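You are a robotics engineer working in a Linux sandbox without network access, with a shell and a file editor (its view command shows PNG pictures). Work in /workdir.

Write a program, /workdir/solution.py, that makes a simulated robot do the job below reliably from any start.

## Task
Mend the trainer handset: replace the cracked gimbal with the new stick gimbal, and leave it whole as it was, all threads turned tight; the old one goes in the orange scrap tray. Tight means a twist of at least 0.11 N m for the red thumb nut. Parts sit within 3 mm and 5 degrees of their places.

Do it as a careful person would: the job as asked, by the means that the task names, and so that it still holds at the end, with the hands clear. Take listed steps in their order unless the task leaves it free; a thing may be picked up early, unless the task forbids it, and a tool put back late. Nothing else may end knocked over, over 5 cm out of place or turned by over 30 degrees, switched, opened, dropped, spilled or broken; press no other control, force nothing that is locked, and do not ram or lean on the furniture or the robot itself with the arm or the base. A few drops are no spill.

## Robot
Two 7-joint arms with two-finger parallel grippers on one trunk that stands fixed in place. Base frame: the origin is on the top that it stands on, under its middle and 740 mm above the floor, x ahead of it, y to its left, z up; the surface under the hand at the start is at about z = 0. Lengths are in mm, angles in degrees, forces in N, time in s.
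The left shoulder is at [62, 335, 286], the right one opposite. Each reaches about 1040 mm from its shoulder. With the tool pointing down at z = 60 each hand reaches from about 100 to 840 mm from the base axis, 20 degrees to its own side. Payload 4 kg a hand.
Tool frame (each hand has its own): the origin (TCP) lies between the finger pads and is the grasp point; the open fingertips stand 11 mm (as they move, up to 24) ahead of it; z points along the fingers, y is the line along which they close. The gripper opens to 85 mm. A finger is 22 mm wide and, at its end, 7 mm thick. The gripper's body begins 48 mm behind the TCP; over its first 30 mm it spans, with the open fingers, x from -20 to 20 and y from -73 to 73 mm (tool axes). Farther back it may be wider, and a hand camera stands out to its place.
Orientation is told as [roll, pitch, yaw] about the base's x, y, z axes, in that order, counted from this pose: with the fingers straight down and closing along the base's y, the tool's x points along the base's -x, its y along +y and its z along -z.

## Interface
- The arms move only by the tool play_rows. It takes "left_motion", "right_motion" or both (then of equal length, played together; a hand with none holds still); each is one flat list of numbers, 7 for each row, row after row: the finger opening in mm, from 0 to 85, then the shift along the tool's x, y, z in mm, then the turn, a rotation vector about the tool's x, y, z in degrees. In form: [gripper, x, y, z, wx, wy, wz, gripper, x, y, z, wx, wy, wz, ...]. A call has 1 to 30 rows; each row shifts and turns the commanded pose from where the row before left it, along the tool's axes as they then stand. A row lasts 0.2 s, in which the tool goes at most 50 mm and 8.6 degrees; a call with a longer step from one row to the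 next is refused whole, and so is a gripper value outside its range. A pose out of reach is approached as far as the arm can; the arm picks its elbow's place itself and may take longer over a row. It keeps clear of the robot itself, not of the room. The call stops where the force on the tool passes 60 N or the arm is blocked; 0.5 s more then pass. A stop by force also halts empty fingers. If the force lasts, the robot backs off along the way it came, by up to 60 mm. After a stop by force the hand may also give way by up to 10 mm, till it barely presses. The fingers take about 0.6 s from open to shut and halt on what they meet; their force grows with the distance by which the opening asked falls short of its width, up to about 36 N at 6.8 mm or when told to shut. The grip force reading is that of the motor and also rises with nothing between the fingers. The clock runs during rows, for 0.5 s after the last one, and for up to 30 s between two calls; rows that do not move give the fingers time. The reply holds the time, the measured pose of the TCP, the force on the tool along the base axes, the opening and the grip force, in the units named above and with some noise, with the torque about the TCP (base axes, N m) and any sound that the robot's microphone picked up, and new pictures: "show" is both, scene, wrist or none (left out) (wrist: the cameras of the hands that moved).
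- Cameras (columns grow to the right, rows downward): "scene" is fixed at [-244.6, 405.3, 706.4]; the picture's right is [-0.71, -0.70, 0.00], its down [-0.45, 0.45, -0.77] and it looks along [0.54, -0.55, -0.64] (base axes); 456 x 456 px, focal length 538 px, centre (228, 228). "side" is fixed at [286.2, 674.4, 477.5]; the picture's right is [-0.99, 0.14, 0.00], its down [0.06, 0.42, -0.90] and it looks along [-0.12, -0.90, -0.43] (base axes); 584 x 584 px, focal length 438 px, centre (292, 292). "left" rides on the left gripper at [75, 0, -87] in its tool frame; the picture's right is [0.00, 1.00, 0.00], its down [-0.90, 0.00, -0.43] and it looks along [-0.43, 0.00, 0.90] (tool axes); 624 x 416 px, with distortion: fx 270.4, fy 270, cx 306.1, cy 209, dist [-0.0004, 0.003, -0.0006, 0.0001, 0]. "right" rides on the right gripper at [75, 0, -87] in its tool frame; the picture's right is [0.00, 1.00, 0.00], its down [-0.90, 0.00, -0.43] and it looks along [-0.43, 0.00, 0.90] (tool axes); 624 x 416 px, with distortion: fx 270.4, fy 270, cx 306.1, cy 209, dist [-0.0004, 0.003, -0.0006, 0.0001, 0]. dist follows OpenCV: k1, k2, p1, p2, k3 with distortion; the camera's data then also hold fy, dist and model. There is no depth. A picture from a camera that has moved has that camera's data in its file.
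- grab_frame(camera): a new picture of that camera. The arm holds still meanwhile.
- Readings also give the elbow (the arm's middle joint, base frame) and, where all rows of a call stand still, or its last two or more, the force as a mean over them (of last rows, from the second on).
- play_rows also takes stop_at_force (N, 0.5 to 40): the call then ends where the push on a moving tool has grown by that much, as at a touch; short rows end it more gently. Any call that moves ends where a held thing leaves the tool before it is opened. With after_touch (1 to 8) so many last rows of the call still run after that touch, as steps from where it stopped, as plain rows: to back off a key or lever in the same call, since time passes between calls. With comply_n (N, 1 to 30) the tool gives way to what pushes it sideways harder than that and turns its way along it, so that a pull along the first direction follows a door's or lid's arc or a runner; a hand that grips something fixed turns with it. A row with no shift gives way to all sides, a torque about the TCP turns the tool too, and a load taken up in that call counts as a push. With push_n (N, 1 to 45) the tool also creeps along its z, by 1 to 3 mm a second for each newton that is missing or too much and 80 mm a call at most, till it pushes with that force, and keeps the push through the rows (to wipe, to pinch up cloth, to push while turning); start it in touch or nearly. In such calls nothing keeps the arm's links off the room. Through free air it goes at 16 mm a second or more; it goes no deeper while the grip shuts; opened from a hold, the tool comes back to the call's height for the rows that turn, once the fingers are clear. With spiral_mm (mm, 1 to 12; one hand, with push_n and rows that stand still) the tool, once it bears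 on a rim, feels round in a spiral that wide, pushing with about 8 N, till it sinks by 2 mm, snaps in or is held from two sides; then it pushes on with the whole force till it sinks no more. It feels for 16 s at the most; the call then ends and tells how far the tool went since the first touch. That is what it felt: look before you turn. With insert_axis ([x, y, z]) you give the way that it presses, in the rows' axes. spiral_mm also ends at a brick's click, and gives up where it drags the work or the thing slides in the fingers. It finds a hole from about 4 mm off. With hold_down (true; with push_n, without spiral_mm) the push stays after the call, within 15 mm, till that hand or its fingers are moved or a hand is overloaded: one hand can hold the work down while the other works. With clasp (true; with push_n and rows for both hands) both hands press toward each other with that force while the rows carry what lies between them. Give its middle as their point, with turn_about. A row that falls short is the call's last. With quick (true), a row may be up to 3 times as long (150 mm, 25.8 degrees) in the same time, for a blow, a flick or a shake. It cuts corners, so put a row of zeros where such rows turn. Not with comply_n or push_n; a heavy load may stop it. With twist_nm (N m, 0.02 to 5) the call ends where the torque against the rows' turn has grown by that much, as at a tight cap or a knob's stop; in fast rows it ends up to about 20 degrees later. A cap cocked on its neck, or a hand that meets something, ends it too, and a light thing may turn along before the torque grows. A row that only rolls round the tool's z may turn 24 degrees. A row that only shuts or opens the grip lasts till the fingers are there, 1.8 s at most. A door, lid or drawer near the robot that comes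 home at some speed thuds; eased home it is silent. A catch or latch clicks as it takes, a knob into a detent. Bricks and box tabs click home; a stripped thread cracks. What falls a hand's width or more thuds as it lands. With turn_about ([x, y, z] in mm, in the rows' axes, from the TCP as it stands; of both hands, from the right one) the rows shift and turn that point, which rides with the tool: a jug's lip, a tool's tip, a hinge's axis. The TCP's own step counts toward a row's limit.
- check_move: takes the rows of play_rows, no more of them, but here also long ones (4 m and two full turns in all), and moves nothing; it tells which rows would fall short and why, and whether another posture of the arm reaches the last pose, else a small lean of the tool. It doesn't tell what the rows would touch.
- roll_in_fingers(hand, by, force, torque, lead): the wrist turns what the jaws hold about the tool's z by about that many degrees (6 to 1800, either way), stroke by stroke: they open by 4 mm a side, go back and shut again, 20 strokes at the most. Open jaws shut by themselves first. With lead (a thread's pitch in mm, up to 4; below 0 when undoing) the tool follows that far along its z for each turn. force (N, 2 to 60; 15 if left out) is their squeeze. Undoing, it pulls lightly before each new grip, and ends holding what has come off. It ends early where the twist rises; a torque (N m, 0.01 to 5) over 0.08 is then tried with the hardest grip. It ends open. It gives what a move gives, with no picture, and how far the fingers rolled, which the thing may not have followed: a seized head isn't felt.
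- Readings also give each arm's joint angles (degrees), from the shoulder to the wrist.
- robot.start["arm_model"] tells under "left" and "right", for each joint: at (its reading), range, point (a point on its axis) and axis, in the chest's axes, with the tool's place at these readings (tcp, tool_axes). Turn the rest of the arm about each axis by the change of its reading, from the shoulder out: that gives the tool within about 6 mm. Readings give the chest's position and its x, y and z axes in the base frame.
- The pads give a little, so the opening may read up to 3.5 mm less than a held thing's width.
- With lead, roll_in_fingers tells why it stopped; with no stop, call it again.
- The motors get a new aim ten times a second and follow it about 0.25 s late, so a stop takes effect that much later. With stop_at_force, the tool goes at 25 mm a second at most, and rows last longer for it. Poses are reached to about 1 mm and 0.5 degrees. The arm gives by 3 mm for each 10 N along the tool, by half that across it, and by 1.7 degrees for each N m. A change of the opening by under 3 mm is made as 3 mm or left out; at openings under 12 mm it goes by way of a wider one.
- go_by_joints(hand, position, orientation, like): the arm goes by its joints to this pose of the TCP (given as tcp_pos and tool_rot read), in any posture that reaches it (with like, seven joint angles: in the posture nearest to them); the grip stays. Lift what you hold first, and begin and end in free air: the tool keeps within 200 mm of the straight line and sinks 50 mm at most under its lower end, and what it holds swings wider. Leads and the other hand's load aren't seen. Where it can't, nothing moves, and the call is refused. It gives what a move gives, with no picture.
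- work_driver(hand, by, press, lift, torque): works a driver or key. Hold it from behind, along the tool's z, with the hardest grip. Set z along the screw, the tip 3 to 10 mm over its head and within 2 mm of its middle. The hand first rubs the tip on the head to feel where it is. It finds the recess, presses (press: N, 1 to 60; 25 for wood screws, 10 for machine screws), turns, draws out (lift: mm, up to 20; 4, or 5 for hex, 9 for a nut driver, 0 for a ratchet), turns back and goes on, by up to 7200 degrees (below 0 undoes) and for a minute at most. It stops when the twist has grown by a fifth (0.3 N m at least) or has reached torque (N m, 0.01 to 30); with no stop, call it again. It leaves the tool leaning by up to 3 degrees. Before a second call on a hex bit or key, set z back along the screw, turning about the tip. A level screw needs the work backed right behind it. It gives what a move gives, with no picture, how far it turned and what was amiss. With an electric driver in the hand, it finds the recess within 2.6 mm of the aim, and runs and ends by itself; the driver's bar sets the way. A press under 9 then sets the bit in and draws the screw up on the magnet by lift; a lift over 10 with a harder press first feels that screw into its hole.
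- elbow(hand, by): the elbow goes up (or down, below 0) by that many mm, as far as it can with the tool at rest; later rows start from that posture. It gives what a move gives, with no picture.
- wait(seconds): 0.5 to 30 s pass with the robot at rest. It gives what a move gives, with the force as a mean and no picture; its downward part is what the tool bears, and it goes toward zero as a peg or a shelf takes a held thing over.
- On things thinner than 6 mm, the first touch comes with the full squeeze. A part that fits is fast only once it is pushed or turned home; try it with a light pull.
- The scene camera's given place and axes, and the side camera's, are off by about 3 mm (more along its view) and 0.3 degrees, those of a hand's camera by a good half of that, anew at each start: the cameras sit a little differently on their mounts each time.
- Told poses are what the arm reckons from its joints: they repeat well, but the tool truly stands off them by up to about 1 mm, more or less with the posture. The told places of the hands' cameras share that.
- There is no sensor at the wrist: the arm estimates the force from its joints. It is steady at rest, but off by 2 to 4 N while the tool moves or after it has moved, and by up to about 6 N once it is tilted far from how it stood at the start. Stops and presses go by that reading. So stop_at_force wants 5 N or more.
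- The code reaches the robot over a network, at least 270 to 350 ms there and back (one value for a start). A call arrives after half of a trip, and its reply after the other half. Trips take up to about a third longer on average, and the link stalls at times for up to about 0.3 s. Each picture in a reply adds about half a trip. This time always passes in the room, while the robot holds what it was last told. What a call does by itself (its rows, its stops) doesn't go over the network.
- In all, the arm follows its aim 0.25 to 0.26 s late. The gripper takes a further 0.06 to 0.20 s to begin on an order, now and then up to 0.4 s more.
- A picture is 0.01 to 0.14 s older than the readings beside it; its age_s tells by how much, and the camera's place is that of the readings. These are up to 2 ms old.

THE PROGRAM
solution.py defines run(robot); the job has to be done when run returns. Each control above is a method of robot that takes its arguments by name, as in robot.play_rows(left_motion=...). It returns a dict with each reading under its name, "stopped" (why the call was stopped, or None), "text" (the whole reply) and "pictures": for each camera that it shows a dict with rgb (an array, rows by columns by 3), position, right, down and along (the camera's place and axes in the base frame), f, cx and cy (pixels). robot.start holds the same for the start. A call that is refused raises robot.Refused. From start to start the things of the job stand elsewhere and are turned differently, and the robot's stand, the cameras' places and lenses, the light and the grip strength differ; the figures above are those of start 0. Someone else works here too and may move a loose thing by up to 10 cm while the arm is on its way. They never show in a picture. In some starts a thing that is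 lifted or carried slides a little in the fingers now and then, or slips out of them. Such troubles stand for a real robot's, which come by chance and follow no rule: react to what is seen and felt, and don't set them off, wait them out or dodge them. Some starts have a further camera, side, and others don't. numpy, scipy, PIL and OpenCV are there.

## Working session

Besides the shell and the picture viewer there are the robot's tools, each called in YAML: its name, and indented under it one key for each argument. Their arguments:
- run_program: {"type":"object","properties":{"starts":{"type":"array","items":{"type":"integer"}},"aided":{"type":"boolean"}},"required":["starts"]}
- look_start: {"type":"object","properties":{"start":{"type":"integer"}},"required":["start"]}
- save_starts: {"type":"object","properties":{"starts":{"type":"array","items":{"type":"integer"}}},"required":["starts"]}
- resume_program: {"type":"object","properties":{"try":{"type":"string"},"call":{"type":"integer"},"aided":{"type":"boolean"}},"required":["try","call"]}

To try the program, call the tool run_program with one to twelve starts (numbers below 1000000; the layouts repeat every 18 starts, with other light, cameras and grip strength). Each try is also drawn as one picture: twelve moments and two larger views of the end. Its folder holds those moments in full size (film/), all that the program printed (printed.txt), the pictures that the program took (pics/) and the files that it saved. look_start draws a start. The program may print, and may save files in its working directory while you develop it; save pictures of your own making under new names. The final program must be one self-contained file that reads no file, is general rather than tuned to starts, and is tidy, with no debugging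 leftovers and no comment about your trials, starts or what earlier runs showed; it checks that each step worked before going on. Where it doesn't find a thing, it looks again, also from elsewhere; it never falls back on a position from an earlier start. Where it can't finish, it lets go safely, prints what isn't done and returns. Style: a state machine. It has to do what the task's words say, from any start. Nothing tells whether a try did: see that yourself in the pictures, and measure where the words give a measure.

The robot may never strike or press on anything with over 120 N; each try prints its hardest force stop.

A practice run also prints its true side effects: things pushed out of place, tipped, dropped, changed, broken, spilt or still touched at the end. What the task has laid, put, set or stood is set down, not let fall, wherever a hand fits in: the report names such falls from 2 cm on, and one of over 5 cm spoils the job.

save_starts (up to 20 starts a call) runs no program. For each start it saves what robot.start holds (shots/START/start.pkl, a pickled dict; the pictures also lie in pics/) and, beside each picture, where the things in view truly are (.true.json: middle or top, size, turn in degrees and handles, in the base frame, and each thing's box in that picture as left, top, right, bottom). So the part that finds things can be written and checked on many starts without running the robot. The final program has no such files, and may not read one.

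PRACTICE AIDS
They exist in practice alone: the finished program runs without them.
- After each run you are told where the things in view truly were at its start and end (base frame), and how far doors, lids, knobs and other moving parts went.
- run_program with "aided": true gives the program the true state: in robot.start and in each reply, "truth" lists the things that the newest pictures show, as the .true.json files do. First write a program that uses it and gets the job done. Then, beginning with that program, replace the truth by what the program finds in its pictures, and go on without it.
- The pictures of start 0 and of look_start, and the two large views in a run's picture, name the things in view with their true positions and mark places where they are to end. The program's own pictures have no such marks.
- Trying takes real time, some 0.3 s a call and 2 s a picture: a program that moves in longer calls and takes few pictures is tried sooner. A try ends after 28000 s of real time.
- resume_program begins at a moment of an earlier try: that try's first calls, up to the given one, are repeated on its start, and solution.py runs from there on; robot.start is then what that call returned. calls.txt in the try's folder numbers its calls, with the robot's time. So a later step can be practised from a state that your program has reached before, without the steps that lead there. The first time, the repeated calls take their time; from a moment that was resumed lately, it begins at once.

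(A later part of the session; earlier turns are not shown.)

```bash
cd /workdir; cat src/20_parts.py src/30_arm.py
```

```text
# ---------------------------------------------------------------- the parts
# The handset's frame stands on the table under the faceplate's lug, with x
# toward a gimbal and y toward the aerial. The faceplate shares that frame.
# A gimbal's or a nut's frame is in the middle of its underside.

POCKET_X, POCKET_Z, POCKET_DEPTH = 47.0, 14.0, 8.0
STUD_Y, STUD_TOP = 51.0, 54.0
PLATE_UNDERSIDE, PLATE_TOP = 38.0, 41.0
THREAD_TOP, PITCH = 45.8, 0.8
THREAD = (THREAD_TOP - PLATE_TOP) / PITCH * 360    # degrees from a nut's seat to the end of its thread
TRAY_FLOOR = 4.0
SHELL = [(-87.6, -69.9), (87.6, -69.9), (83.5, 69.9), (-83.5, 69.9)]


def dial_edges(x, z):
    """A gimbal's white disc and the top of its red stick."""
    return [edge(circle(x, 0, 15.65, 24), z + 24, GREY, BRIGHT),
            edge(circle(x, 0, 4.9, 12), z + 51.5, REDNESS, BRIGHT, FAR)]


@functools.lru_cache(None)
def open_body(*filled_sides):
    """The handset without its faceplate, with gimbals on these sides."""
    edges = [SHELL_FOOT, edge(sides(SHELL, 22, 14), PLATE_UNDERSIDE, RED, DARK, FAR),
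             edge(box(0, 0, 14.5, 36.3, 3, 8), 14.5, BLUE)]
    for side in (-1, 1):
        x = side * POCKET_X
        if side in filled_sides:
            edges += dial_edges(x, POCKET_Z)
        else:
            edges += [edge(box(x, 0, 27.3, 27.3, 4, 6), 21.6, BLUE, DARK, FAR),
                      edge(box(x, 0, 24.5, 24.5, 4, 6), 21.6, BLUE, BRIGHT, NEAR),
                      edge(box(x, 0, 24.5, 24.5, 4, 6), POCKET_Z, BLUE, BRIGHT, FAR)]
    return Shape(180, *edges)


SHELL_FOOT = edge(sides(SHELL, 22, 12), 0, RED, DARK, NEAR)
PLATE_EDGES = (
    edge(circle(-POCKET_X, 0, 23.3, 32), PLATE_TOP, GREY), edge(circle(POCKET_X, 0, 23.3, 32), PLATE_TOP, GREY),
    edge(box(-48, -52, 21.9, 5.9, 2, 6), PLATE_TOP, RED), edge(box(48, 50, 15, 7.9, 2, 4), PLATE_TOP, GREY),
    edge(box(0, 0, 5.4, 13.3, 3, 4), 58, GREY, DARK, FAR), edge(box(0, 0, 5.2, 13.5, 3, 4), PLATE_TOP, GREY, DARK, NEAR))
PLATE = Shape(360, *PLATE_EDGES, guises=tilted([0], (0, 180)))
CLOSED_BODY = Shape(360, *PLATE_EDGES, SHELL_FOOT, edge(sides(SHELL, 22, 12), PLATE_UNDERSIDE, RED, BRIGHT, NEAR),
                    guises=tilted([0], (0, 180)))
TRAY = Shape(180, edge(box(0, 0, 60.1, 55, 12, 20), 28.6, REDNESS, BRIGHT, FAR),
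             edge(box(0, 0, 58.8, 52.6, 12, 20), 0, REDNESS, BRIGHT, NEAR), guises=tilted([0], (0, 90)))

DIAL_EDGES = (*dial_edges(0, 0), edge(circle(0, 0, 5.6, 12), 24, GREY, DARK, NEAR))
CASE = box(0, 0, 23.55, 23.55, 4, 8)
DIAL = Shape(0, *DIAL_EDGES)
GIMBAL = Shape(90, *DIAL_EDGES, edge(CASE, 23.2, GREY, DARK, FAR), edge(CASE, 0, GREY, DARK, NEAR))
TUMBLED_GIMBAL = Shape(
    90, *dial_edges(0, 0), edge(CASE, 23.2, TINTED, EITHER, FAR), edge(CASE, 0, TINTED, EITHER, NEAR),
    flanks(33.2, 4, (4, 9, 14, 19), TINTED, EITHER), flanks(4.9, 12, (40, 43, 46, 49), REDNESS, BRIGHT),
    solids=[block(0, 0, 23.55, 23.55, 0, 23.2)], guises=tilted(range(0, 181, 30), (0, 45), 40),
    fills=[(is_dull, block(0, 0, 18, 18, 5, 18)), (is_red, np.outer([41, 44, 47], UP))])

NUT = Shape(0, edge(circle(0, 0, 10.75, 36), 14, REDNESS, BRIGHT, FAR), edge(circle(0, 0, 2.3, 8), 14, RED),
            edge(circle(0, 0, 10.4, 20), 4, REDNESS, BRIGHT, NEAR))
TUMBLED_NUT = Shape(
    0, edge(circle(0, 0, 10.8, 36), 14, NOT_RED, DARK, FAR), edge(circle(0, 0, 10.8, 36), 4, NOT_RED, DARK, NEAR),
    edge(circle(0, 0, 5.5, 24), 0, NOT_RED, DARK, NEAR), flanks(11, 12, (6.5, 9, 11.5), NOT_RED), flanks(5.5, 12, (1, 2.5), NOT_RED),
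    edge(circle(0, 0, 2.3, 16), 14, RED), edge(circle(0, 0, 2.3, 16), 0, RED, kind=UNDERMARK),
    solids=[drum(0, 0, 10.6, 4, 14), drum(0, 0, 5.5, 0, 8)], guises=tilted(range(0, 181, 30), step=40),
    fills=[(is_red, at_level(circle(0, 0, 7, 6)[0], 9))])

# The height at which the fingertips stand on a part, the ways the hand may face, the part's width there and the
# jaws' opening. For a hand that leans far round: the height that it aims at, the axis about which it leans, and
# how far the fingertips pass the part's middle.
Grasp = collections.namedtuple("Grasp", "z yaws width opening waist axis depth", defaults=(None, (0, 1, 0), 2.5))
BY_LUG = Grasp(44.0, (90, 270), 12.0, 32.0)
BY_SIDES = Grasp(12.0, (0, 90, 180, 270), 48.0, 62.0, 12.0)
BY_STICK = Grasp(38.0, range(0, 360, 30), 10.0, 24.0, 46.0)
BY_CASE_ENDS = Grasp(None, range(0, 360, 15), 24.0, 38.0, 12.0, (1, 0, 0), -9.0)
BY_KNURL = Grasp(2.8, range(0, 360, 30), 22.0, 32.0, 9.0)
BY_NUT_ENDS = Grasp(None, range(0, 360, 15), 14.0, 30.0, 8.0, (1, 0, 0))
MAX_LEAN = 40.0    # of a hand near the table


class Part:
    """A thing on the table, and where it was last seen."""

    shape = grasp = solids = None
    windows = ()      # outlines through which the camera sees
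    traps = ()        # discs (x, y, radius) in which a small thing would lie out of reach
    rests = (0,)      # tilts at which it can lie on the bare table

    def __init__(self, name):
        self.name = name
        self.hull, self.middle = np.vstack(self.solids), self.solids[0].mean(axis=0)
        self.underside, self.top = self.hull[:, 2].min(), self.hull[:, 2].max()
        self.radius = np.hypot(self.hull[:, 0], self.hull[:, 1]).max()
        self.tumbles = len(self.rests) > 1
        self.seat = None        # the part that it is fitted to or lies in
        self.place = None       # its pose on that part, else on the table
        self.missing = False    # it is not where it was last seen
        self.fallen = False     # it may lie any way, on or against another part
        self.strayed = HERE     # how it has been moved by others

    @property
    def pose(self):
        return self.seat.pose @ self.place if self.seat else self.place

    def put(self, place, seat=None):
        self.seat, self.place = seat, place

    def extent(self, pose=None):
        """How far it reaches toward each point of the compass."""
        return np.max((pose or self.pose).at(self.hull)[:, :2] @ COMPASS.T, axis=0)

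    def gap(self, other, pose=None):
        """Its distance from another part, seen from above."""
        return np.max(-self.extent(pose) - np.roll(other.extent(), len(COMPASS) // 2))

    def clearance(self, points):
        """How far each of these points stays from it."""
        return np.min([distance_to(solid, self.pose.inverse().at(points)) for solid in self.solids], axis=0)

    def standing_over(self, z):
        """The portions of its solids that are higher than z."""
        solids = [self.pose.at(solid) for solid in self.solids]
        return [np.maximum(solid, [-np.inf, -np.inf, z]) for solid in solids if solid[:, 2].max() > z + 3]

    def hold(self, yaw, lean=0.0, aside=0.0):
        """The hand's pose, in the part's frame, for its grasp."""
        grasp = self.grasp
        if abs(lean) <= MAX_LEAN:
            tips, depth = grasp.z + 11 * math.sin(math.radians(abs(lean))), 0.0
        else:
            tips, depth = grasp.waist, grasp.depth
        return Pose(tips * UP, about_z(yaw) @ rotation(np.multiply(lean, grasp.axis))).nudged(
            [aside, 0, fingertip(grasp.width) - depth, 0, 0, 0])

    def holds(self, leans=(0,), asides=(0,)):
        return [self.hold(*values) for values in itertools.product(self.grasp.yaws, leans, asides)]

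    def usable(self, holds):
        """These holds, or the only ones that there is room for where it is now."""
        return holds

    def on_table(self, x, y, yaw):
        return Pose.level(x, y, -self.underside, yaw)

    def height(self, pose=None):
        """How high its lowest point is."""
        return (pose or self.pose).at(self.hull)[:, 2].min()

    def resting_at(self, pose, height):
        return pose.shifted((height - self.height(pose)) * UP)

    def stands_on_table(self):
        return abs(self.pose.p[2] + self.underside) < 3 and self.pose.tilt < 15

    def lying(self, turns, highest):
        return [self.resting_at(Pose(HERE.p, turn), height) for turn in turns for height in range(0, highest + 1, 5)]

    def ways_to_lie(self):
        """Shapes by which to know it after a fall, each with the heights and turns at which it may rest."""
        leans = [rotation([*lean, 0]) for tilt in (0, 12, 24, 36) for lean in circle(0, 0, tilt, tilt // 2 or 1)[0]]
        turns = [lean @ about_z(yaw) for lean in leans for yaw in self.shape.yaws(self.pose.yaw, 32)]
        return [(self.shape, self.lying(turns, 65))]

    def ways_to_take(self):
        """Grasps and leans by which to take it after a fall, the best first."""
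        return [(BY_LUG, lean) for lean in range(0, 41, 10)]


class Plate(Part):
    shape, grasp = PLATE, BY_LUG
    solids = [prism(SHELL, PLATE_UNDERSIDE, PLATE_TOP), block(0, 0, 6, 14, PLATE_TOP, 58)]
    windows = [at_level(circle(side * POCKET_X, 0, 22, 16)[0], PLATE_TOP) for side in (-1, 1)]


class Tray(Part):
    shape = TRAY
    solids = [block(0, 0, 60, 55, 0, TRAY_FLOOR),
              *(block(side * 57, 0, 3, 55, 0, 30) for side in (-1, 1)),
              *(block(0, side * 52, 60, 3, 0, 30) for side in (-1, 1))]


class Nut(Part):
    shape, grasp, rests = NUT, BY_KNURL, (0, 46, 90, 180)
    solids = [drum(0, 0, 11.3, 4, 14), drum(0, 0, 5.5, 0, 4)]

    def ways_to_lie(self):
        return [(TUMBLED_NUT, self.lying(tilted((0, 22, 45, 68, 90), step=22), 50))]

    def ways_to_take(self):
        return [*((BY_KNURL, lean) for lean in range(0, 171, 10)), (BY_NUT_ENDS, 90)]


class Gimbal(Part):
    """Fallen among dark things, its case may be neither seen nor reached; then the dial and the stick serve."""

    shape, grasp, rests = GIMBAL, BY_SIDES, (0, 90, 124)
    solids = [block(0, 0, 24, 24, 0, 24), drum(0, 0, 5, 24, 52)]

    def usable(self, holds):
        return [self.hold(0), self.hold(180)] if self.seat else holds

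    def ways_to_lie(self):
        return [(DIAL, self.lying(tilted((0, 13, 26, 39)), 55)),
                (TUMBLED_GIMBAL, self.lying(tilted(self.rests, step=6), 5)),
                (TUMBLED_GIMBAL, self.lying(tilted((30, 60, 90, 127), (0, 30, 60)), 35))]

    def ways_to_take(self):
        if self.pose.tilt < MAX_LEAN:
            return [(BY_STICK, lean) for lean in range(0, 41, 10)]
        return [*((BY_SIDES, lean) for lean in range(0, 171, 10)), (BY_CASE_ENDS, 90),
                *((BY_STICK, lean) for lean in range(50, 111, 20))]


class Handset(Part):
    """Its looks change with what is fitted to it."""

    grasp = BY_LUG
    solids = [prism(SHELL, 0, POCKET_Z + POCKET_DEPTH), block(0, 93, 37, 4, 20, 32), block(0, 80, 4, 10, 20, 32),
              *(block(side * 82, 0, 4, 66, 0, PLATE_UNDERSIDE) for side in (-1, 1)),
              *(block(0, side * 66, 82, 4, 0, PLATE_UNDERSIDE) for side in (-1, 1)),
              *(drum(0, side * STUD_Y, 4, 0, STUD_TOP) for side in (-1, 1))]
    traps = [(side * 20, 88, 26) for side in (-1, 1)]

    def __init__(self, name, plate, gimbals):
        super().__init__(name)
        self.plate, self.gimbals = plate, gimbals

    @property
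    def shape(self):
        if self.plate.seat:
            return CLOSED_BODY
        return open_body(*(np.sign(gimbal.place.p[0]) for gimbal in self.gimbals if gimbal.seat is self))

    def usable(self, holds):
        """Without its faceplate it has no lug, and is held by a long wall."""
        walls = [Pose.level(x, y, -16, 90) for x in (-45, 45) for y in (-67, 67)]
        return holds if self.plate.seat else [wall @ hold for wall in walls for hold in holds]


def pocket(side, yaw=0.0):
    return Pose.level(side * POCKET_X, 0, POCKET_Z, yaw)


def stud(side):
    return Pose.level(0, side * STUD_Y, PLATE_TOP, 0)


def damage(view, gimbal):
    """How much of a gimbal's white disc is marked by cracks or the red cross."""
    rings = [at_level(circle(0, 0, radius, 72)[0], 24) for radius in range(8, 14)]
    points = gimbal.at(rings)
    colours, seen = view.sample(view.project(points))
    stick = view.project(gimbal.at([[0, 0, z] for z in range(26, 54, 2)]))
    stick_radius = 7.5 * view.focal[0] / np.linalg.norm(view.camera.p - gimbal.at([0, 0, 52]))
    seen &= np.linalg.norm(view.project(points)[:, :, None] - stick, axis=3).min(axis=2) > stick_radius
    green = colours[..., GREEN]
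    beside = np.minimum(np.roll(green, 4, axis=1), np.roll(green, -4, axis=1))
    marked = (green < 0.85 * beside) | (colours[..., REDNESS] > np.median(colours[..., REDNESS]) + 25)
    return np.sum(marked & seen) / max(np.sum(seen), 100)


# ---------------------------------------------------------------- arms
# A hand's pose has its z axis up when the fingers point down. The camera
# rides on its -x side, and the fingers close along y.

HOVER = 150.0        # TCP height for moves among the parts
HIGH = 370.0         # TCP height for moves over everything on the table
MAX_TWIST = 160.0    # of the last joint, either way
MIN_REACH = 247.0    # from shoulder to wrist, with the elbow nearly folded
ROLL_STEP = 12.0     # degrees a row at which the last joint keeps up
STOWED = (-3.0, 50.0, 100.0)   # shoulder, elbow and wrist angle of an idle arm

# Balls (x, y, z, radius) that fill the hand, its half-open fingertips, and the mast as capsules.
HAND_BALLS = np.array([
    (0, 30, 0, 18), (0, -30, 0, 18), (0, 45, 55, 28), (0, -45, 55, 28), (0, 0, 105, 42), (42, 0, 105, 26),
    (-80, 0, 98, 22), (-58, 28, 152, 22), (-58, -28, 152, 22), (0, 0, 170, 48), (0, 0, 240, 48), (0, 0, 310, 52)], float)
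MAST = [((0, 0, 0), (0, 0, 40), 52), ((-90, 0, 95), (60, 0, 95), 30), ((0, 0, 100), (-170, 0, 800), 25),
        ((-150, 0, 800), (-150, 0, 900), 70)]


def fingertip(opening):
    """How far the fingertips stand ahead of the TCP."""
    return float(np.interp(opening, [0, 12, 22, 35, 48, 60, 85], [24.4, 24.7, 24.5, 23.3, 21.6, 19.2, 11.3]))


def hand_outline(opening):
    """Balls on the fingers' faces and in the rest of the hand."""
    sections = (0, 11, 7), (12, 11, 8), (24, 11, 10), (37, 12, 14), (50, 14, 28), (65, 20, 40)
    fingers = [(x, side * (opening / 2 + share * thickness), back - fingertip(opening), 0)
               for back, half_width, thickness in sections for x in np.linspace(-half_width, half_width, 5)
               for side in (-1, 1) for share in (0, 0.5, 1)]
    return np.vstack([fingers, HAND_BALLS[4:]])


def gap_to(balls, capsules):
    gap = np.inf
    for a, b, radius in capsules:
        a, span = np.asarray(a, float), np.subtract(b, a)
        share = np.clip((balls[:, :3] - a) @ span / (span @ span), 0, 1)
        distance = np.linalg.norm(balls[:, :3] - a - share[:, None] * span, axis=1)
        gap = min(gap, np.min(distance - balls[:, 3]) - radius)
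    return gap


class Arm:
    """One arm: its geometry, its latest readings and its moves."""

    def __init__(self, robot, hand, readings):
        self.robot, self.hand, self.readings = robot, hand, readings
        self.side = 1 if hand == "left" else -1
        model = robot.start["arm_model"][hand]
        chest = Pose(robot.start["chest position"], np.transpose(robot.start["chest axes"]))
        self.zero, self.pivots = np.array(model["at"]), chest.at(model["point"])
        self.axes = np.array(model["axis"]) @ chest.R.T
        self.axes /= np.linalg.norm(self.axes, axis=1, keepdims=True)
        self.at_zero = chest @ Pose(model["tcp"], np.transpose(model["tool_axes"]) @ TOOL_DOWN)
        self.shoulder = np.array([*self.pivots[0, :2], self.pivots[1, 2]])
        chain = [self.pivots[1], self.pivots[3], self.pivots[5], self.at_zero.p]
        self.upper, self.fore, self.wrist_back = np.linalg.norm(np.diff(chain, axis=0), axis=1)
        self.home = self.pose
        self.aim = self.pose    # the commanded pose, from which rows count
        self.stow_joints = np.array([-self.side * self.azimuth(self.home), STOWED[0], 0, STOWED[1], 0, STOWED[2], 0])
        self.stowed = False
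        self.grip = float(np.clip(self.opening, 0, 85))
        self.mount = None

    # readings

    @property
    def pose(self):
        turn = Rotation.from_euler("xyz", self.readings[self.hand + "_tool_rot"], degrees=True)
        return Pose(self.readings[self.hand + "_tcp_pos"], turn.as_matrix())

    @property
    def opening(self):
        return self.readings[self.hand + "_grip_width"]

    @property
    def joints(self):
        return np.array(self.readings[self.hand + "_joint angles"])

    def order(self, control, **arguments):
        """Use one of the robot's controls, and keep its readings."""
        try:
            reply = control(**arguments)
        except self.robot.Refused as refusal:
            self.aim = self.pose
            raise NoWay(f"the {self.hand} arm can't do that: {refusal}") from refusal
        self.readings.update(reply)
        return reply

    def look(self):
        reply = self.order(self.robot.grab_frame, camera=self.hand)
        return View(reply["pictures"][self.hand], self.opening, self.mount)

    # geometry

    def chain(self, joints):
        """The hand's pose, and a point on each joint's axis and its direction."""
        frame, pivots, axes = HERE, [], []
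        for pivot, axis, turn in zip(self.pivots, self.axes, rotation(self.axes * (joints - self.zero)[:, None])):
            pivots.append(frame.at(pivot))
            axes.append(frame.R @ axis)
            frame = frame @ Pose(pivot - turn @ pivot, turn)
        return frame @ self.at_zero, np.array(pivots), np.array(axes)

    def forward(self, joints):
        """The hand's pose, and where the shoulder, elbow and wrist are."""
        hand, pivots, _ = self.chain(joints)
        return hand, pivots[1::2]

    def elbow_track(self, joints, poses):
        """Where the elbow goes as the hand follows these poses, turning the joints as little as it can."""
        track = []
        for goal in [*poses, poses[-1]]:
            hand, pivots, axes = self.chain(joints)
            slopes = np.vstack([np.radians(np.cross(axes, hand.p - pivots)).T, axes.T])
            joints = joints + np.linalg.pinv(slopes, 1e-3) @ np.r_[goal.p - hand.p, turn_of(goal.R @ hand.R.T)]
            track.append(pivots[3])
        return track

    def wrist(self, pose):
        return pose.p + self.wrist_back * pose.R[:, 2]

    def azimuth(self, pose):
        return heading(self.wrist(pose) - self.shoulder)

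    def twist(self, pose):
        """The hand's yaw against the arm; zero with the camera on the far side."""
        return wrap(pose.yaw - self.azimuth(pose) - 180)

    def facing(self, point, twist=0.0):
        """The hand straight down at a point, with this twist."""
        return Pose.level(*point, heading(np.subtract(point, self.shoulder)) + 180 + twist)

    def perch(self, azimuth, radius=330.0, twist=0.0):
        """The hand straight down, high over everything on the table."""
        return self.facing(Pose.level(*self.shoulder[:2], HIGH, azimuth).at([radius, 0, 0]), twist)

    def elbow(self, pose, swivel=0.0):
        """The elbow for this pose, swung that far from its highest; None out of reach."""
        line = self.wrist(pose) - self.shoulder
        length = np.linalg.norm(line)
        if not MIN_REACH < length < self.upper + self.fore - 12 or flat(line) < 120:
            return None
        line /= length
        along = (self.upper ** 2 - self.fore ** 2 + length ** 2) / (2 * length)
        lift = rotation(swivel * line) @ (UP - line * line[2])
        return self.shoulder + along * line + math.sqrt(self.upper ** 2 - along ** 2) * lift / np.linalg.norm(lift)

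    def posture(self, pose):
        """Joint angles for a pose, with the elbow at its highest."""
        def errors(joints):
            reached = self.forward(joints)[0]
            return np.r_[reached.p - pose.p, 4 * turn_of(reached.R @ pose.R.T), joints[2]]
        guess = [-self.side * self.azimuth(pose), 35, 0, 100, 0, 45, -self.side * self.twist(pose)]
        return least_squares(errors, guess).x

    def stowed_capsules(self):
        hand, (shoulder, elbow, wrist) = self.forward(self.stow_joints)
        return [(self.shoulder * [1, 1, 0], shoulder, 62), (shoulder, elbow, 62), (elbow, wrist, 58),
                (wrist, hand.p, 75)]

    # moves

    def play(self, poses, **options):
        """Move through these poses, one a row; tells why it stopped, if it did."""
        for first in range(0, len(poses), 30):
            motion = []
            for pose in poses[first:first + 30]:
                step = self.aim.inverse() @ pose
                shift, turn = np.round([step.p, turn_of(step.R)], 1)    # rows are read to a tenth
                self.aim = self.aim @ Pose(shift, rotation(turn))
                motion += [self.grip, *(TOOL_DOWN @ shift).tolist(), *(TOOL_DOWN @ turn).tolist()]
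            stopped = self.order(self.robot.play_rows, **{self.hand + "_motion": motion}, **options)["stopped"]
            error = self.aim.inverse() @ self.pose
            if stopped or "push_n" in options or np.linalg.norm(error.p) > 3 or np.linalg.norm(turn_of(error.R)) > 2:
                self.aim = self.pose
            if stopped:
                return stopped
        return None

    def line_to(self, goal, step, start=None, bend=0.0):
        """Poses along a line, turning the way that keeps the last joint in range.

        With bend 1 the line becomes an arc round the arm's base.
        """
        start = start or self.aim
        turn = self.twist(goal) - self.twist(start) + wrap(self.azimuth(goal) - self.azimuth(start))
        turn = wrap(turn) if abs(wrap(turn)) < 30 else turn
        lean = turn_of(start.turned(turn).R.T @ goal.R)
        first, last = (complex(*(pose.p - self.shoulder)[:2]) for pose in (start, goal))
        rows = math.ceil(max(np.linalg.norm(goal.p - start.p) / step, math.hypot(turn, *lean) / 7, 1))
        poses = []
        for share in np.arange(1, rows + 1) / rows:
            bulge = bend * (first * (last / first) ** share - first - share * (last - first))
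            poses.append(Pose(start.p + share * (goal.p - start.p) + [bulge.real, bulge.imag, 0],
                              start.turned(share * turn).R @ rotation(share * lean)))
        return poses

    def glide(self, *way, step=30.0, within=6.0, **options):
        """Move by straight lines through these poses; where something is in the way, go back as it came."""
        poses = [self.aim] + [pose for ends in zip((self.aim, *way), way) for pose in self.line_to(ends[1], step, ends[0])]
        stopped = self.play(poses[1:], **options)
        if stopped and "left the tool" in stopped:
            raise Setback(f"something has slipped out of the {self.hand} hand")
        if stopped and "upper arm" in stopped:
            self.order(self.robot.elbow, hand=self.hand, by=150)
        if stopped or np.linalg.norm(self.pose.p - way[-1].p) > within:
            passed = poses[:max(1, np.argmin([np.linalg.norm(pose.p - self.pose.p) for pose in poses]))]
            self.play(self.line_to(passed[-1], step) + passed[-2::-1])
            raise Setback(f"the {self.hand} hand did not get through: {stopped or 'it fell short'}")

    def creep(self, goal):
        """Glide slowly, ready to stop at a touch."""
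        self.glide(goal, step=5.0, stop_at_force=12)

    def feel(self, goal, step, force):
        """Go toward the goal until the hand meets something; tells whether it did."""
        return bool(self.play(self.line_to(goal, step), stop_at_force=force))

    def roll(self, angle, climb=0.0, step=ROLL_STEP, **options):
        """Turn about the vertical; tells how far it got, and why it stopped."""
        start, rows = self.aim, math.ceil(abs(angle) / step)
        stopped = self.play([start.turned(share * angle).shifted(share * climb * UP)
                             for share in np.arange(1, rows + 1) / rows], **options)
        return self.twist(self.pose) - self.twist(start), stopped

        self.grip = float(opening)
        self.order(self.robot.play_rows, **{self.hand + "_motion": [self.grip] + [0.0] * 6})

    def rise(self, height):
        if self.aim.p[2] < height - 5:
            self.glide(self.aim.at_height(height), within=35.0)

    def swing(self, joints):
        """Go to a posture by the joints."""
        goal = self.forward(joints)[0]
        position = np.round(goal.p, 1)
        angles = np.round(Rotation.from_matrix(goal.R).as_euler("xyz", degrees=True), 1)
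        for _ in range(3):
            with contextlib.suppress(NoWay):
                reply = self.order(self.robot.go_by_joints, hand=self.hand, position=position.tolist(),
                                   orientation=angles.tolist(), like=joints.tolist())
                break
        else:
            raise NoWay(f"the {self.hand} arm finds no way to {position}")
        self.aim, self.stowed = Pose(position, Rotation.from_euler("xyz", angles, degrees=True).as_matrix()), False
        if reply["stopped"]:
            self.aim = self.pose
            raise Setback(f"the {self.hand} arm was stopped: {reply['stopped']}")
```

```bash
cd /workdir; cat src/40_plan.py
```

```text
# ---------------------------------------------------------------- planning

class Table:
    """A map of where the table is known to have nothing tall on it."""

    CELL = 5.0
    XS, YS = np.arange(-500, 1000, CELL), np.arange(-1100, 1100, CELL)
    TALLEST = 280.0

    def __init__(self, views, discs, hands):
        """Grow the smooth surface outward from discs (x, y, radius) that stand on it."""
        low = np.zeros((len(self.XS), len(self.YS)), np.uint8)
        for x, y, radius in discs:
            cv2.circle(low, self.cell([x, y])[::-1], int(radius / self.CELL), 1, -1)
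        seeds = cv2.dilate(low, np.ones((7, 7))) > low
        for view in views:
            low |= self.bare_cells(view, seeds)
        low = cv2.morphologyEx(low, cv2.MORPH_CLOSE, cv2.getStructuringElement(cv2.MORPH_ELLIPSE, (7, 7)))
        _, labels = cv2.connectedComponents(1 - low, connectivity=4)
        low |= np.bincount(labels.ravel())[labels] < 300
        self.room = self.signed_distance(low)
        corners = np.vstack([cv2.findNonZero(low)[:, 0], [self.cell(hand)[::-1] for hand in hands]])
        indoors = cv2.fillConvexPoly(np.zeros_like(low), cv2.convexHull(corners.astype(np.int32)), 1)
        self.indoors = self.signed_distance(indoors)

    def bare_cells(self, view, seeds):
        logs = np.log(cv2.GaussianBlur(view.image, (0, 0), 0.8) + 12)
        slope = np.hypot(cv2.Sobel(logs, -1, 1, 0), cv2.Sobel(logs, -1, 0, 1)).max(axis=2) / 8
        smooth = cv2.erode((slope < 0.02).astype(np.uint8), np.ones((2, 2))) & view.clear
        x, y = np.meshgrid(self.XS, self.YS, indexing="ij")
        pixels = view.project(np.stack([x, y, 0 * x], axis=-1)).astype(np.float32)
        cells = cv2.remap(smooth, pixels, None, cv2.INTER_NEAREST)
        cells &= np.hypot(x - view.camera.p[0], y - view.camera.p[1]) < 1.5 * view.camera.p[2]
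        cells = cv2.morphologyEx(cells, cv2.MORPH_OPEN, cv2.getStructuringElement(cv2.MORPH_ELLIPSE, (9, 9)))
        _, labels = cv2.connectedComponents(cells, connectivity=4)
        touching = np.bincount(labels[seeds], minlength=labels.max() + 1)
        large = np.bincount(labels.ravel()) > 1200
        brightness = np.bincount(labels.ravel(), view.sample(pixels)[0][..., GREY].ravel()) / np.bincount(labels.ravel())
        kept = np.flatnonzero((touching > 20) & large)
        kept = kept[kept > 0]
        kept = kept[brightness[kept] > 0.7 * brightness[kept].max(initial=0)]
        return np.isin(labels, kept).astype(np.uint8)

    def signed_distance(self, region):
        inside, outside = (cv2.distanceTransform(mask, cv2.DIST_L2, 5) for mask in (region, 1 - region))
        return (inside - outside) * self.CELL

    def cell(self, point):
        return int(round((point[0] - self.XS[0]) / self.CELL)), int(round((point[1] - self.YS[0]) / self.CELL))

    def read(self, layer, points):
        points = np.asarray(points, float)
        i = np.clip(np.round((points[..., 0] - self.XS[0]) / self.CELL).astype(int), 0, len(self.XS) - 1)
        j = np.clip(np.round((points[..., 1] - self.YS[0]) / self.CELL).astype(int), 0, len(self.YS) - 1)
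        return layer[i, j]

    def clearance(self, balls, sheer=False):
        """How far balls stay from unknown ground, which is taken to rise steeply, or straight up."""
        beside = self.read(self.room, balls) + (0 if sheer else balls[:, 2] / 3)
        return np.min(np.maximum(beside, balls[:, 2] - self.TALLEST) - balls[:, 3])

    def elbow_room(self, points):
        """How far an elbow at these points stays from the table's edges, where there may be walls."""
        return self.read(self.indoors, points).min() - 50


ELBOW_SHARE = 0.3    # of a roll of the hand, which the arm makes by swinging its elbow
LEANS = (0, 10, -10, 20, -20, 30, -30, 36, -36)
HEADROOM = 14.0      # under a part that is being carried
STANDOFF = 22.0      # of the hand from a grasp, for the last look
ROUTES = (0, 0), (0.5, 0), (1, 0), (-0.5, 0), (-1, 0), (-2, 0), (0, 80), (1, 80)    # bend, and least height to clear
Plan = collections.namedtuple("Plan", "cost arm hold goal")
Stroke = collections.namedtuple("Stroke", "middle half")


def hand_balls(pose, balls=HAND_BALLS):
    return np.column_stack([pose.at(balls[:, :3]), balls[:, 3]])


def standoff(pose):
    return pose.nudged([0, 0, STANDOFF, 0, 0, 0])


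def squeeze(room):
    """The cost of having so little room."""
    return max(0, 15 - room, 15 - 4 * room)


def link_balls(shoulder, elbow, wrist):
    return np.array([[*(elbow + share * (end - elbow)), 48] for end in (wrist, shoulder) for share in (0, 0.33, 0.66)])


class Planner:
    """Chooses arms, grasps, ways and resting places."""

    def __init__(self, arms, parts):
        self.arms, self.parts = arms, parts
        self.obstacles = {arm: MAST + other.stowed_capsules() for arm, other in zip(arms, arms[::-1])}
        self.columns = {arm: [(arm.shoulder * [1, 1, 0], arm.shoulder, 50)] for arm in arms}
        self.feet = [(0, 0, 90)] + [(*arm.shoulder[:2], 65) for arm in arms]
        self.table = None
        self.shunned = []    # points where setting something down did not come off
        self.booked = {}     # for a part, the point that is kept free for it

    def map_table(self, views):
        discs = self.feet + [(*part.pose.p[:2], part.radius + 10) for part in self.loose()]
        self.table = Table(views, discs, [arm.home.p for arm in self.arms])

    def loose(self, but=None):
        """The parts that stand on the table itself."""
        return [part for part in self.parts if part.place and not part.seat and part is not but]

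    def others(self, part):
        """The parts that have been found, but for this one and what sits on it."""
        return [other for other in self.parts if other.place and part not in (other, other.seat)]

    # poses

    def gaps(self, arm, pose, swivel=0.0, load=None):
        """Clearances from the robot and the parts, from the room, and of the elbow from the walls.

        A load is a part and the hold on it. What lies right by a fallen one is left to leeway(),
        and as the hand may lean far for it, unknown ground then counts as sheer.
        """
        elbows = [arm.elbow(pose, angle) for angle in {swivel, -swivel}]
        wrist, hand = arm.wrist(pose), hand_balls(pose)
        if elbows[0] is None or abs(arm.twist(pose)) > MAX_TWIST or (wrist - elbows[0]) @ pose.R[:, 2] > 0.38 * arm.fore:
            return -np.inf, 0, 0
        gaps = []
        held, held_at, fallen = (load[0], pose @ load[1].inverse(), load[0].fallen) if load else (None, None, False)
        for part in self.loose(held):
            extent = part.extent()
            if np.max(COMPASS @ pose.p[:2] - extent) > 0 and not (fallen and held.gap(part, held_at) < 30):
                beside = np.max(hand[:, :2] @ COMPASS.T - extent, axis=1)
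                gaps.append(np.min(np.maximum(beside, hand[:, 2] - part.pose.p[2] - part.top - 12) - hand[:, 3]) + 10)
        if held:
            hand = np.vstack([hand, at_level(held_at.at(held.hull), -15.0 if fallen else 2.0)])
        links = [link_balls(arm.shoulder, elbow, wrist) for elbow in elbows]
        gaps += [gap_to(np.vstack([hand, *links]), self.obstacles[arm]), gap_to(hand, self.columns[arm])]
        inside = np.min(self.table.read(self.table.indoors, hand) - hand[:, 3]) + 10
        return min(gaps), min(inside, self.table.clearance(hand, fallen)), self.table.elbow_room(elbows)

    def strain(self, arm, pose, swivel=0.0, load=None):
        """How awkward a hand's pose is; infinite where it can't be taken."""
        near, room, walls = self.gaps(arm, pose, swivel, load)
        if near < 4:
            return np.inf
        reach = np.linalg.norm(arm.wrist(pose) - arm.shoulder)
        return (max(0, 30 - near) + squeeze(room) + squeeze(walls) + 0.05 * abs(arm.twist(pose))
                + 0.3 * max(0, 285 - reach, reach - 690) + pose.tilt)

    def visit(self, arm, pose, swivel=0.0, load=None):
        """The strain of coming down to a pose from above."""
        strain = self.strain(arm, pose, swivel, load)
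        return strain if strain == np.inf else max(strain, self.strain(arm, pose.at_height(HOVER), swivel))

    def stroke(self, arm, point):
        """The twists between which the hand can roll the farthest at a point."""
        twists = np.arange(-150, 151, 10)
        gaps = [self.gaps(arm, arm.facing(point, twist)) for twist in twists]
        free = np.array([near > 8 and room > 0 for near, room, _ in gaps])
        for half in range(140, 30, -10):
            middles = [t for t in sorted(twists, key=abs) if abs(t) + half <= 150 and free[abs(twists - t) <= half].all()]
            if middles:
                near, _, walls = self.gaps(arm, arm.facing(point, middles[0]), ELBOW_SHARE * half)
                if near > 8 and walls > 0:
                    return Stroke(float(middles[0]), float(half))
        return None

    def viewpoints(self, arm, point, height):
        """Poses from which a hand sees a point from several sides."""
        middle, half = self.stroke(arm, [*point[:2], height - 25]) or Stroke(0, 40)
        poses = [arm.facing([*point[:2], height + rise], middle + share * half)
                 for share, rise in ((-1, 25), (-0.35, -25), (0.35, 25), (1, -25))]
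        return [pose for pose in poses if np.all(np.greater(self.gaps(arm, pose), (4, -10, -30)))]

    def leeway(self, part, hold):
        """How far the open hand stays from everything as it comes to a fallen part and lifts it."""
        hand, outline = part.pose @ hold, hand_outline(part.grasp.opening)
        poses = hand, hand.shifted(15 * UP), standoff(hand), standoff(hand).shifted(25 * UP)
        balls = np.vstack([hand_balls(pose, outline) for pose in poses])
        gaps = [other.clearance(balls[:, :3]) for other in self.parts if other.place]
        return np.min(np.min([balls[:, 2] + 1.5, *gaps], axis=0) - balls[:, 3])

    # ways

    def way_clear(self, arm, first, last):
        """Whether an arm stays clear of things as it goes straight between two sets of joint angles."""
        gaps = []
        for share in np.linspace(0, 1, 14):
            pose, pivots = arm.forward(first + share * (last - first))
            hand = hand_balls(pose)
            gaps.append([self.table.clearance(hand), pose.p[2] - HOVER + 45,
                         self.table.read(self.table.indoors, pose.p) - 70,
                         gap_to(np.vstack([hand, link_balls(*pivots)]), self.obstacles[arm])])
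        return np.all(np.min(gaps, axis=0) >= np.minimum(15, np.minimum(gaps[0], gaps[-1]) - 5))

    def way(self, arm, joints):
        """The postures through which an empty hand gets to these joint angles."""
        ends = [arm.forward(angles)[0] for angles in (arm.joints, joints)]
        up, over = (arm.posture(arm.perch(arm.azimuth(end), twist=arm.twist(ends[1]))) for end in ends)
        ways = [joints], [up, joints], [over, joints], [up, over, joints]
        return next((way for way in ways if all(self.way_clear(arm, *leg) for leg in zip([arm.joints] + way, way))),
                    ways[-1])

    def trapped(self, part, points):
        """Over which of these points a part that slipped would come to lie out of reach."""
        trapped = np.zeros(points.shape[:-1], bool)
        for other in self.loose(part):
            for x, y, radius in other.traps:
                distance = np.linalg.norm(points[..., :2] - other.pose.at([x, y, 0])[:2], axis=-1)
                trapped |= (distance < radius) & (part.radius < radius)
        return trapped

    def route(self, arm, part, hold, source, goal):
        """The cost and the hand's poses of the best way to carry a part, low over what lies between."""
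        others, options, start = self.others(part), [], source @ hold
        joints = arm.joints if np.linalg.norm(arm.pose.p - start.p) < 5 else arm.posture(start)
        for bend, base in ROUTES:
            track = [source] + [pose @ hold.inverse() for pose in arm.line_to(goal @ hold, 20, start, bend)]
            floors = [max([base] + [other.pose.p[2] + other.top for other in others if part.gap(other, pose) < 15])
                      for pose in track]
            way = [part.resting_at(pose, floor + HEADROOM) @ hold
                   for pose, floor in zip(track, maximum_filter1d(floors, 3))]
            strain = max(self.strain(arm, pose, load=(part, hold)) for pose in way[::2])
            if strain < np.inf:
                strain += squeeze(self.table.elbow_room(arm.elbow_track(joints, way)) - 15)
            trapped = self.trapped(part, np.array([pose.p for pose in track]))
            options.append((strain + 4 * abs(bend) + 0.03 * sum(floors) + 12 * trapped.sum(), way))
        return min(options, key=lambda option: option[0])

    def plan(self, part, source, holds, goals, arms):
        """The easiest way to take a part from its source, by one of the holds, to one of goals(arm, hold)."""
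        picks = [(self.visit(arm, source @ hold, load=(part, hold)), arm, hold) for arm in arms for hold in holds]
        plans = []
        for arm in arms:
            for strain, _, hold in sorted((pick for pick in picks if pick[1] is arm), key=lambda pick: pick[0])[:6]:
                for extra, goal in goals(arm, hold) if strain < np.inf else ():
                    change = abs(arm.twist(goal @ hold) - arm.twist(source @ hold))
                    cost = self.visit(arm, goal @ hold, ELBOW_SHARE * change, (part, hold))
                    plans.append(Plan(strain + extra + cost + 0.15 * change + 25 * arm.stowed, arm, hold, goal))
        plans = sorted((plan for plan in plans if plan.cost < np.inf), key=lambda plan: plan.cost)
        routed = [plan._replace(cost=plan.cost + self.route(plan.arm, part, plan.hold, source, plan.goal)[0])
                  for plan in plans[:8]]
        return min((plan for plan in routed if plan.cost < np.inf), key=lambda plan: plan.cost, default=None)

    def rescue(self, part, leeway, limit):
        """Choose a fallen part's grasp, and a plan that brings it into the open, as near to upright as it can."""
        goals = {arm: self.resting(part, part.pose, self.free_spots(part, part.pose.p, arm, 100.0)
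                                   or self.free_spots(part, part.pose.p, arm)) for arm in self.arms}
        for (part.grasp, lean), aside in itertools.product(part.ways_to_take(), (0, 4, 8)):
            holds = [hold for hold in part.holds({lean, -lean}, {aside, -aside})
                     if (part.pose @ hold).tilt < MAX_LEAN + 5 and self.leeway(part, hold) > leeway]
            plan = self.plan(part, part.pose, holds, lambda arm, hold: goals[arm](arm, hold), self.arms)
            if plan and plan.cost < limit:
                return plan
        return None

    # places

    def free_spots(self, part, near, arm, berth=0.0, count=20):
        """Places (with a cost) within an arm's reach to bring a part to from near: spread out, best first.

        The berth is the further distance that they keep from the robot's feet.
        """
        spots = np.stack(np.meshgrid(self.table.XS[::3], self.table.YS[::3], indexing="ij"), axis=-1).reshape(-1, 2)
        reach = np.hypot(*(spots - arm.shoulder[:2]).T)
        spots, reach = (values[(262 < reach) & (reach < 690)] for values in (spots, reach))
        distance = np.hypot(*(spots - near[:2]).T)
        tracks = np.linspace(near[:2], spots, 24)
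        room, over_things = self.table.read(self.table.room, spots), 8 * distance * self.trapped(part, tracks).mean(axis=0)
        booked = [(*point[:2], other.radius) for other, point in self.booked.items() if other is not part]
        for x, y, radius in [*((x, y, radius + berth) for x, y, radius in self.feet), *booked]:
            room = np.minimum(room, np.hypot(*(spots - [x, y]).T) - radius)
        for other in self.loose(part):
            beside = np.max(tracks @ COMPASS.T - other.extent(), axis=2)
            room = np.minimum(room, beside[-1] - 15)
            over_things += distance * np.mean(beside < 0.8 * part.radius, axis=0)
        wanted = max(part.radius + 25, 75)
        cost = (0.1 * distance + 0.12 * over_things + np.maximum(0, wanted - room)
                + 0.5 * np.maximum(0, np.maximum(300 - reach, reach - 620))
                + sum(60 * (np.hypot(*(spots - point[:2]).T) < 100) for point in self.shunned))
        cost[room < wanted - 27] = np.inf
        found = []
        while len(found) < count and cost.min() < np.inf:
            found.append((cost.min(), spots[cost.argmin()]))
            cost[np.hypot(*(spots - found[-1][1]).T) < 45] = np.inf
        return found

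    def resting(self, part, source, spots):
        """Goals that stand the part on these spots, as upright as the hold allows, with little twist on the way."""
        def goals(arm, hold):
            lean = heading([hold.R[2, 2], -hold.R[2, 0]])
            askew = Pose(HERE.p, rotation((np.clip(lean, -MAX_LEAN, MAX_LEAN) - lean) * hold.R[:, 1]))
            if abs(hold.R[2, 1]) > 0.5:    # held by its ends, it stays on its side
                askew = Pose(HERE.p, hold.R.T)
            twists = (0, -45, 45) if abs(lean) < MAX_LEAN else range(-135, 181, 45)
            for (cost, spot), twist in itertools.product(spots, twists):
                sweep = heading(spot - arm.shoulder[:2]) - heading(source.p - arm.shoulder)
                yaw = (source @ hold).yaw - (askew @ hold).yaw + sweep + twist
                yield cost, part.resting_at(Pose.level(*spot, 0, yaw) @ askew, 0)
        return goals

    def fits_in(self, part, pose):
        """Whether a part would stand free at this pose."""
        feet = min(np.max(COMPASS @ [x, y] - part.extent(pose)) - radius for x, y, radius in self.feet)
        gaps = [part.gap(other, pose) for other in self.loose(part)]
        return min(feet + 15, *gaps, *self.table.read(self.table.room, pose.at(part.hull))) > 15

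    def lookouts(self, near):
        """Poses high over the table to look from, the nearest to a point first."""
        options = [(arm, arm.perch(azimuth, radius)) for arm in self.arms
                   for azimuth in range(-120, 121, 30) for radius in (290, 440)]
        options = [(arm, pose) for arm, pose in options
                   if self.table.read(self.table.indoors, pose.p) > 130 and self.strain(arm, pose) < 30]
        chosen = []
        for arm, pose in sorted(options, key=lambda option: flat(option[1].at([60, 0, 0]) - near)):
            if all(flat(pose.p - other.p) > 170 for _, other in chosen):
                chosen.append((arm, pose))
        return chosen
```

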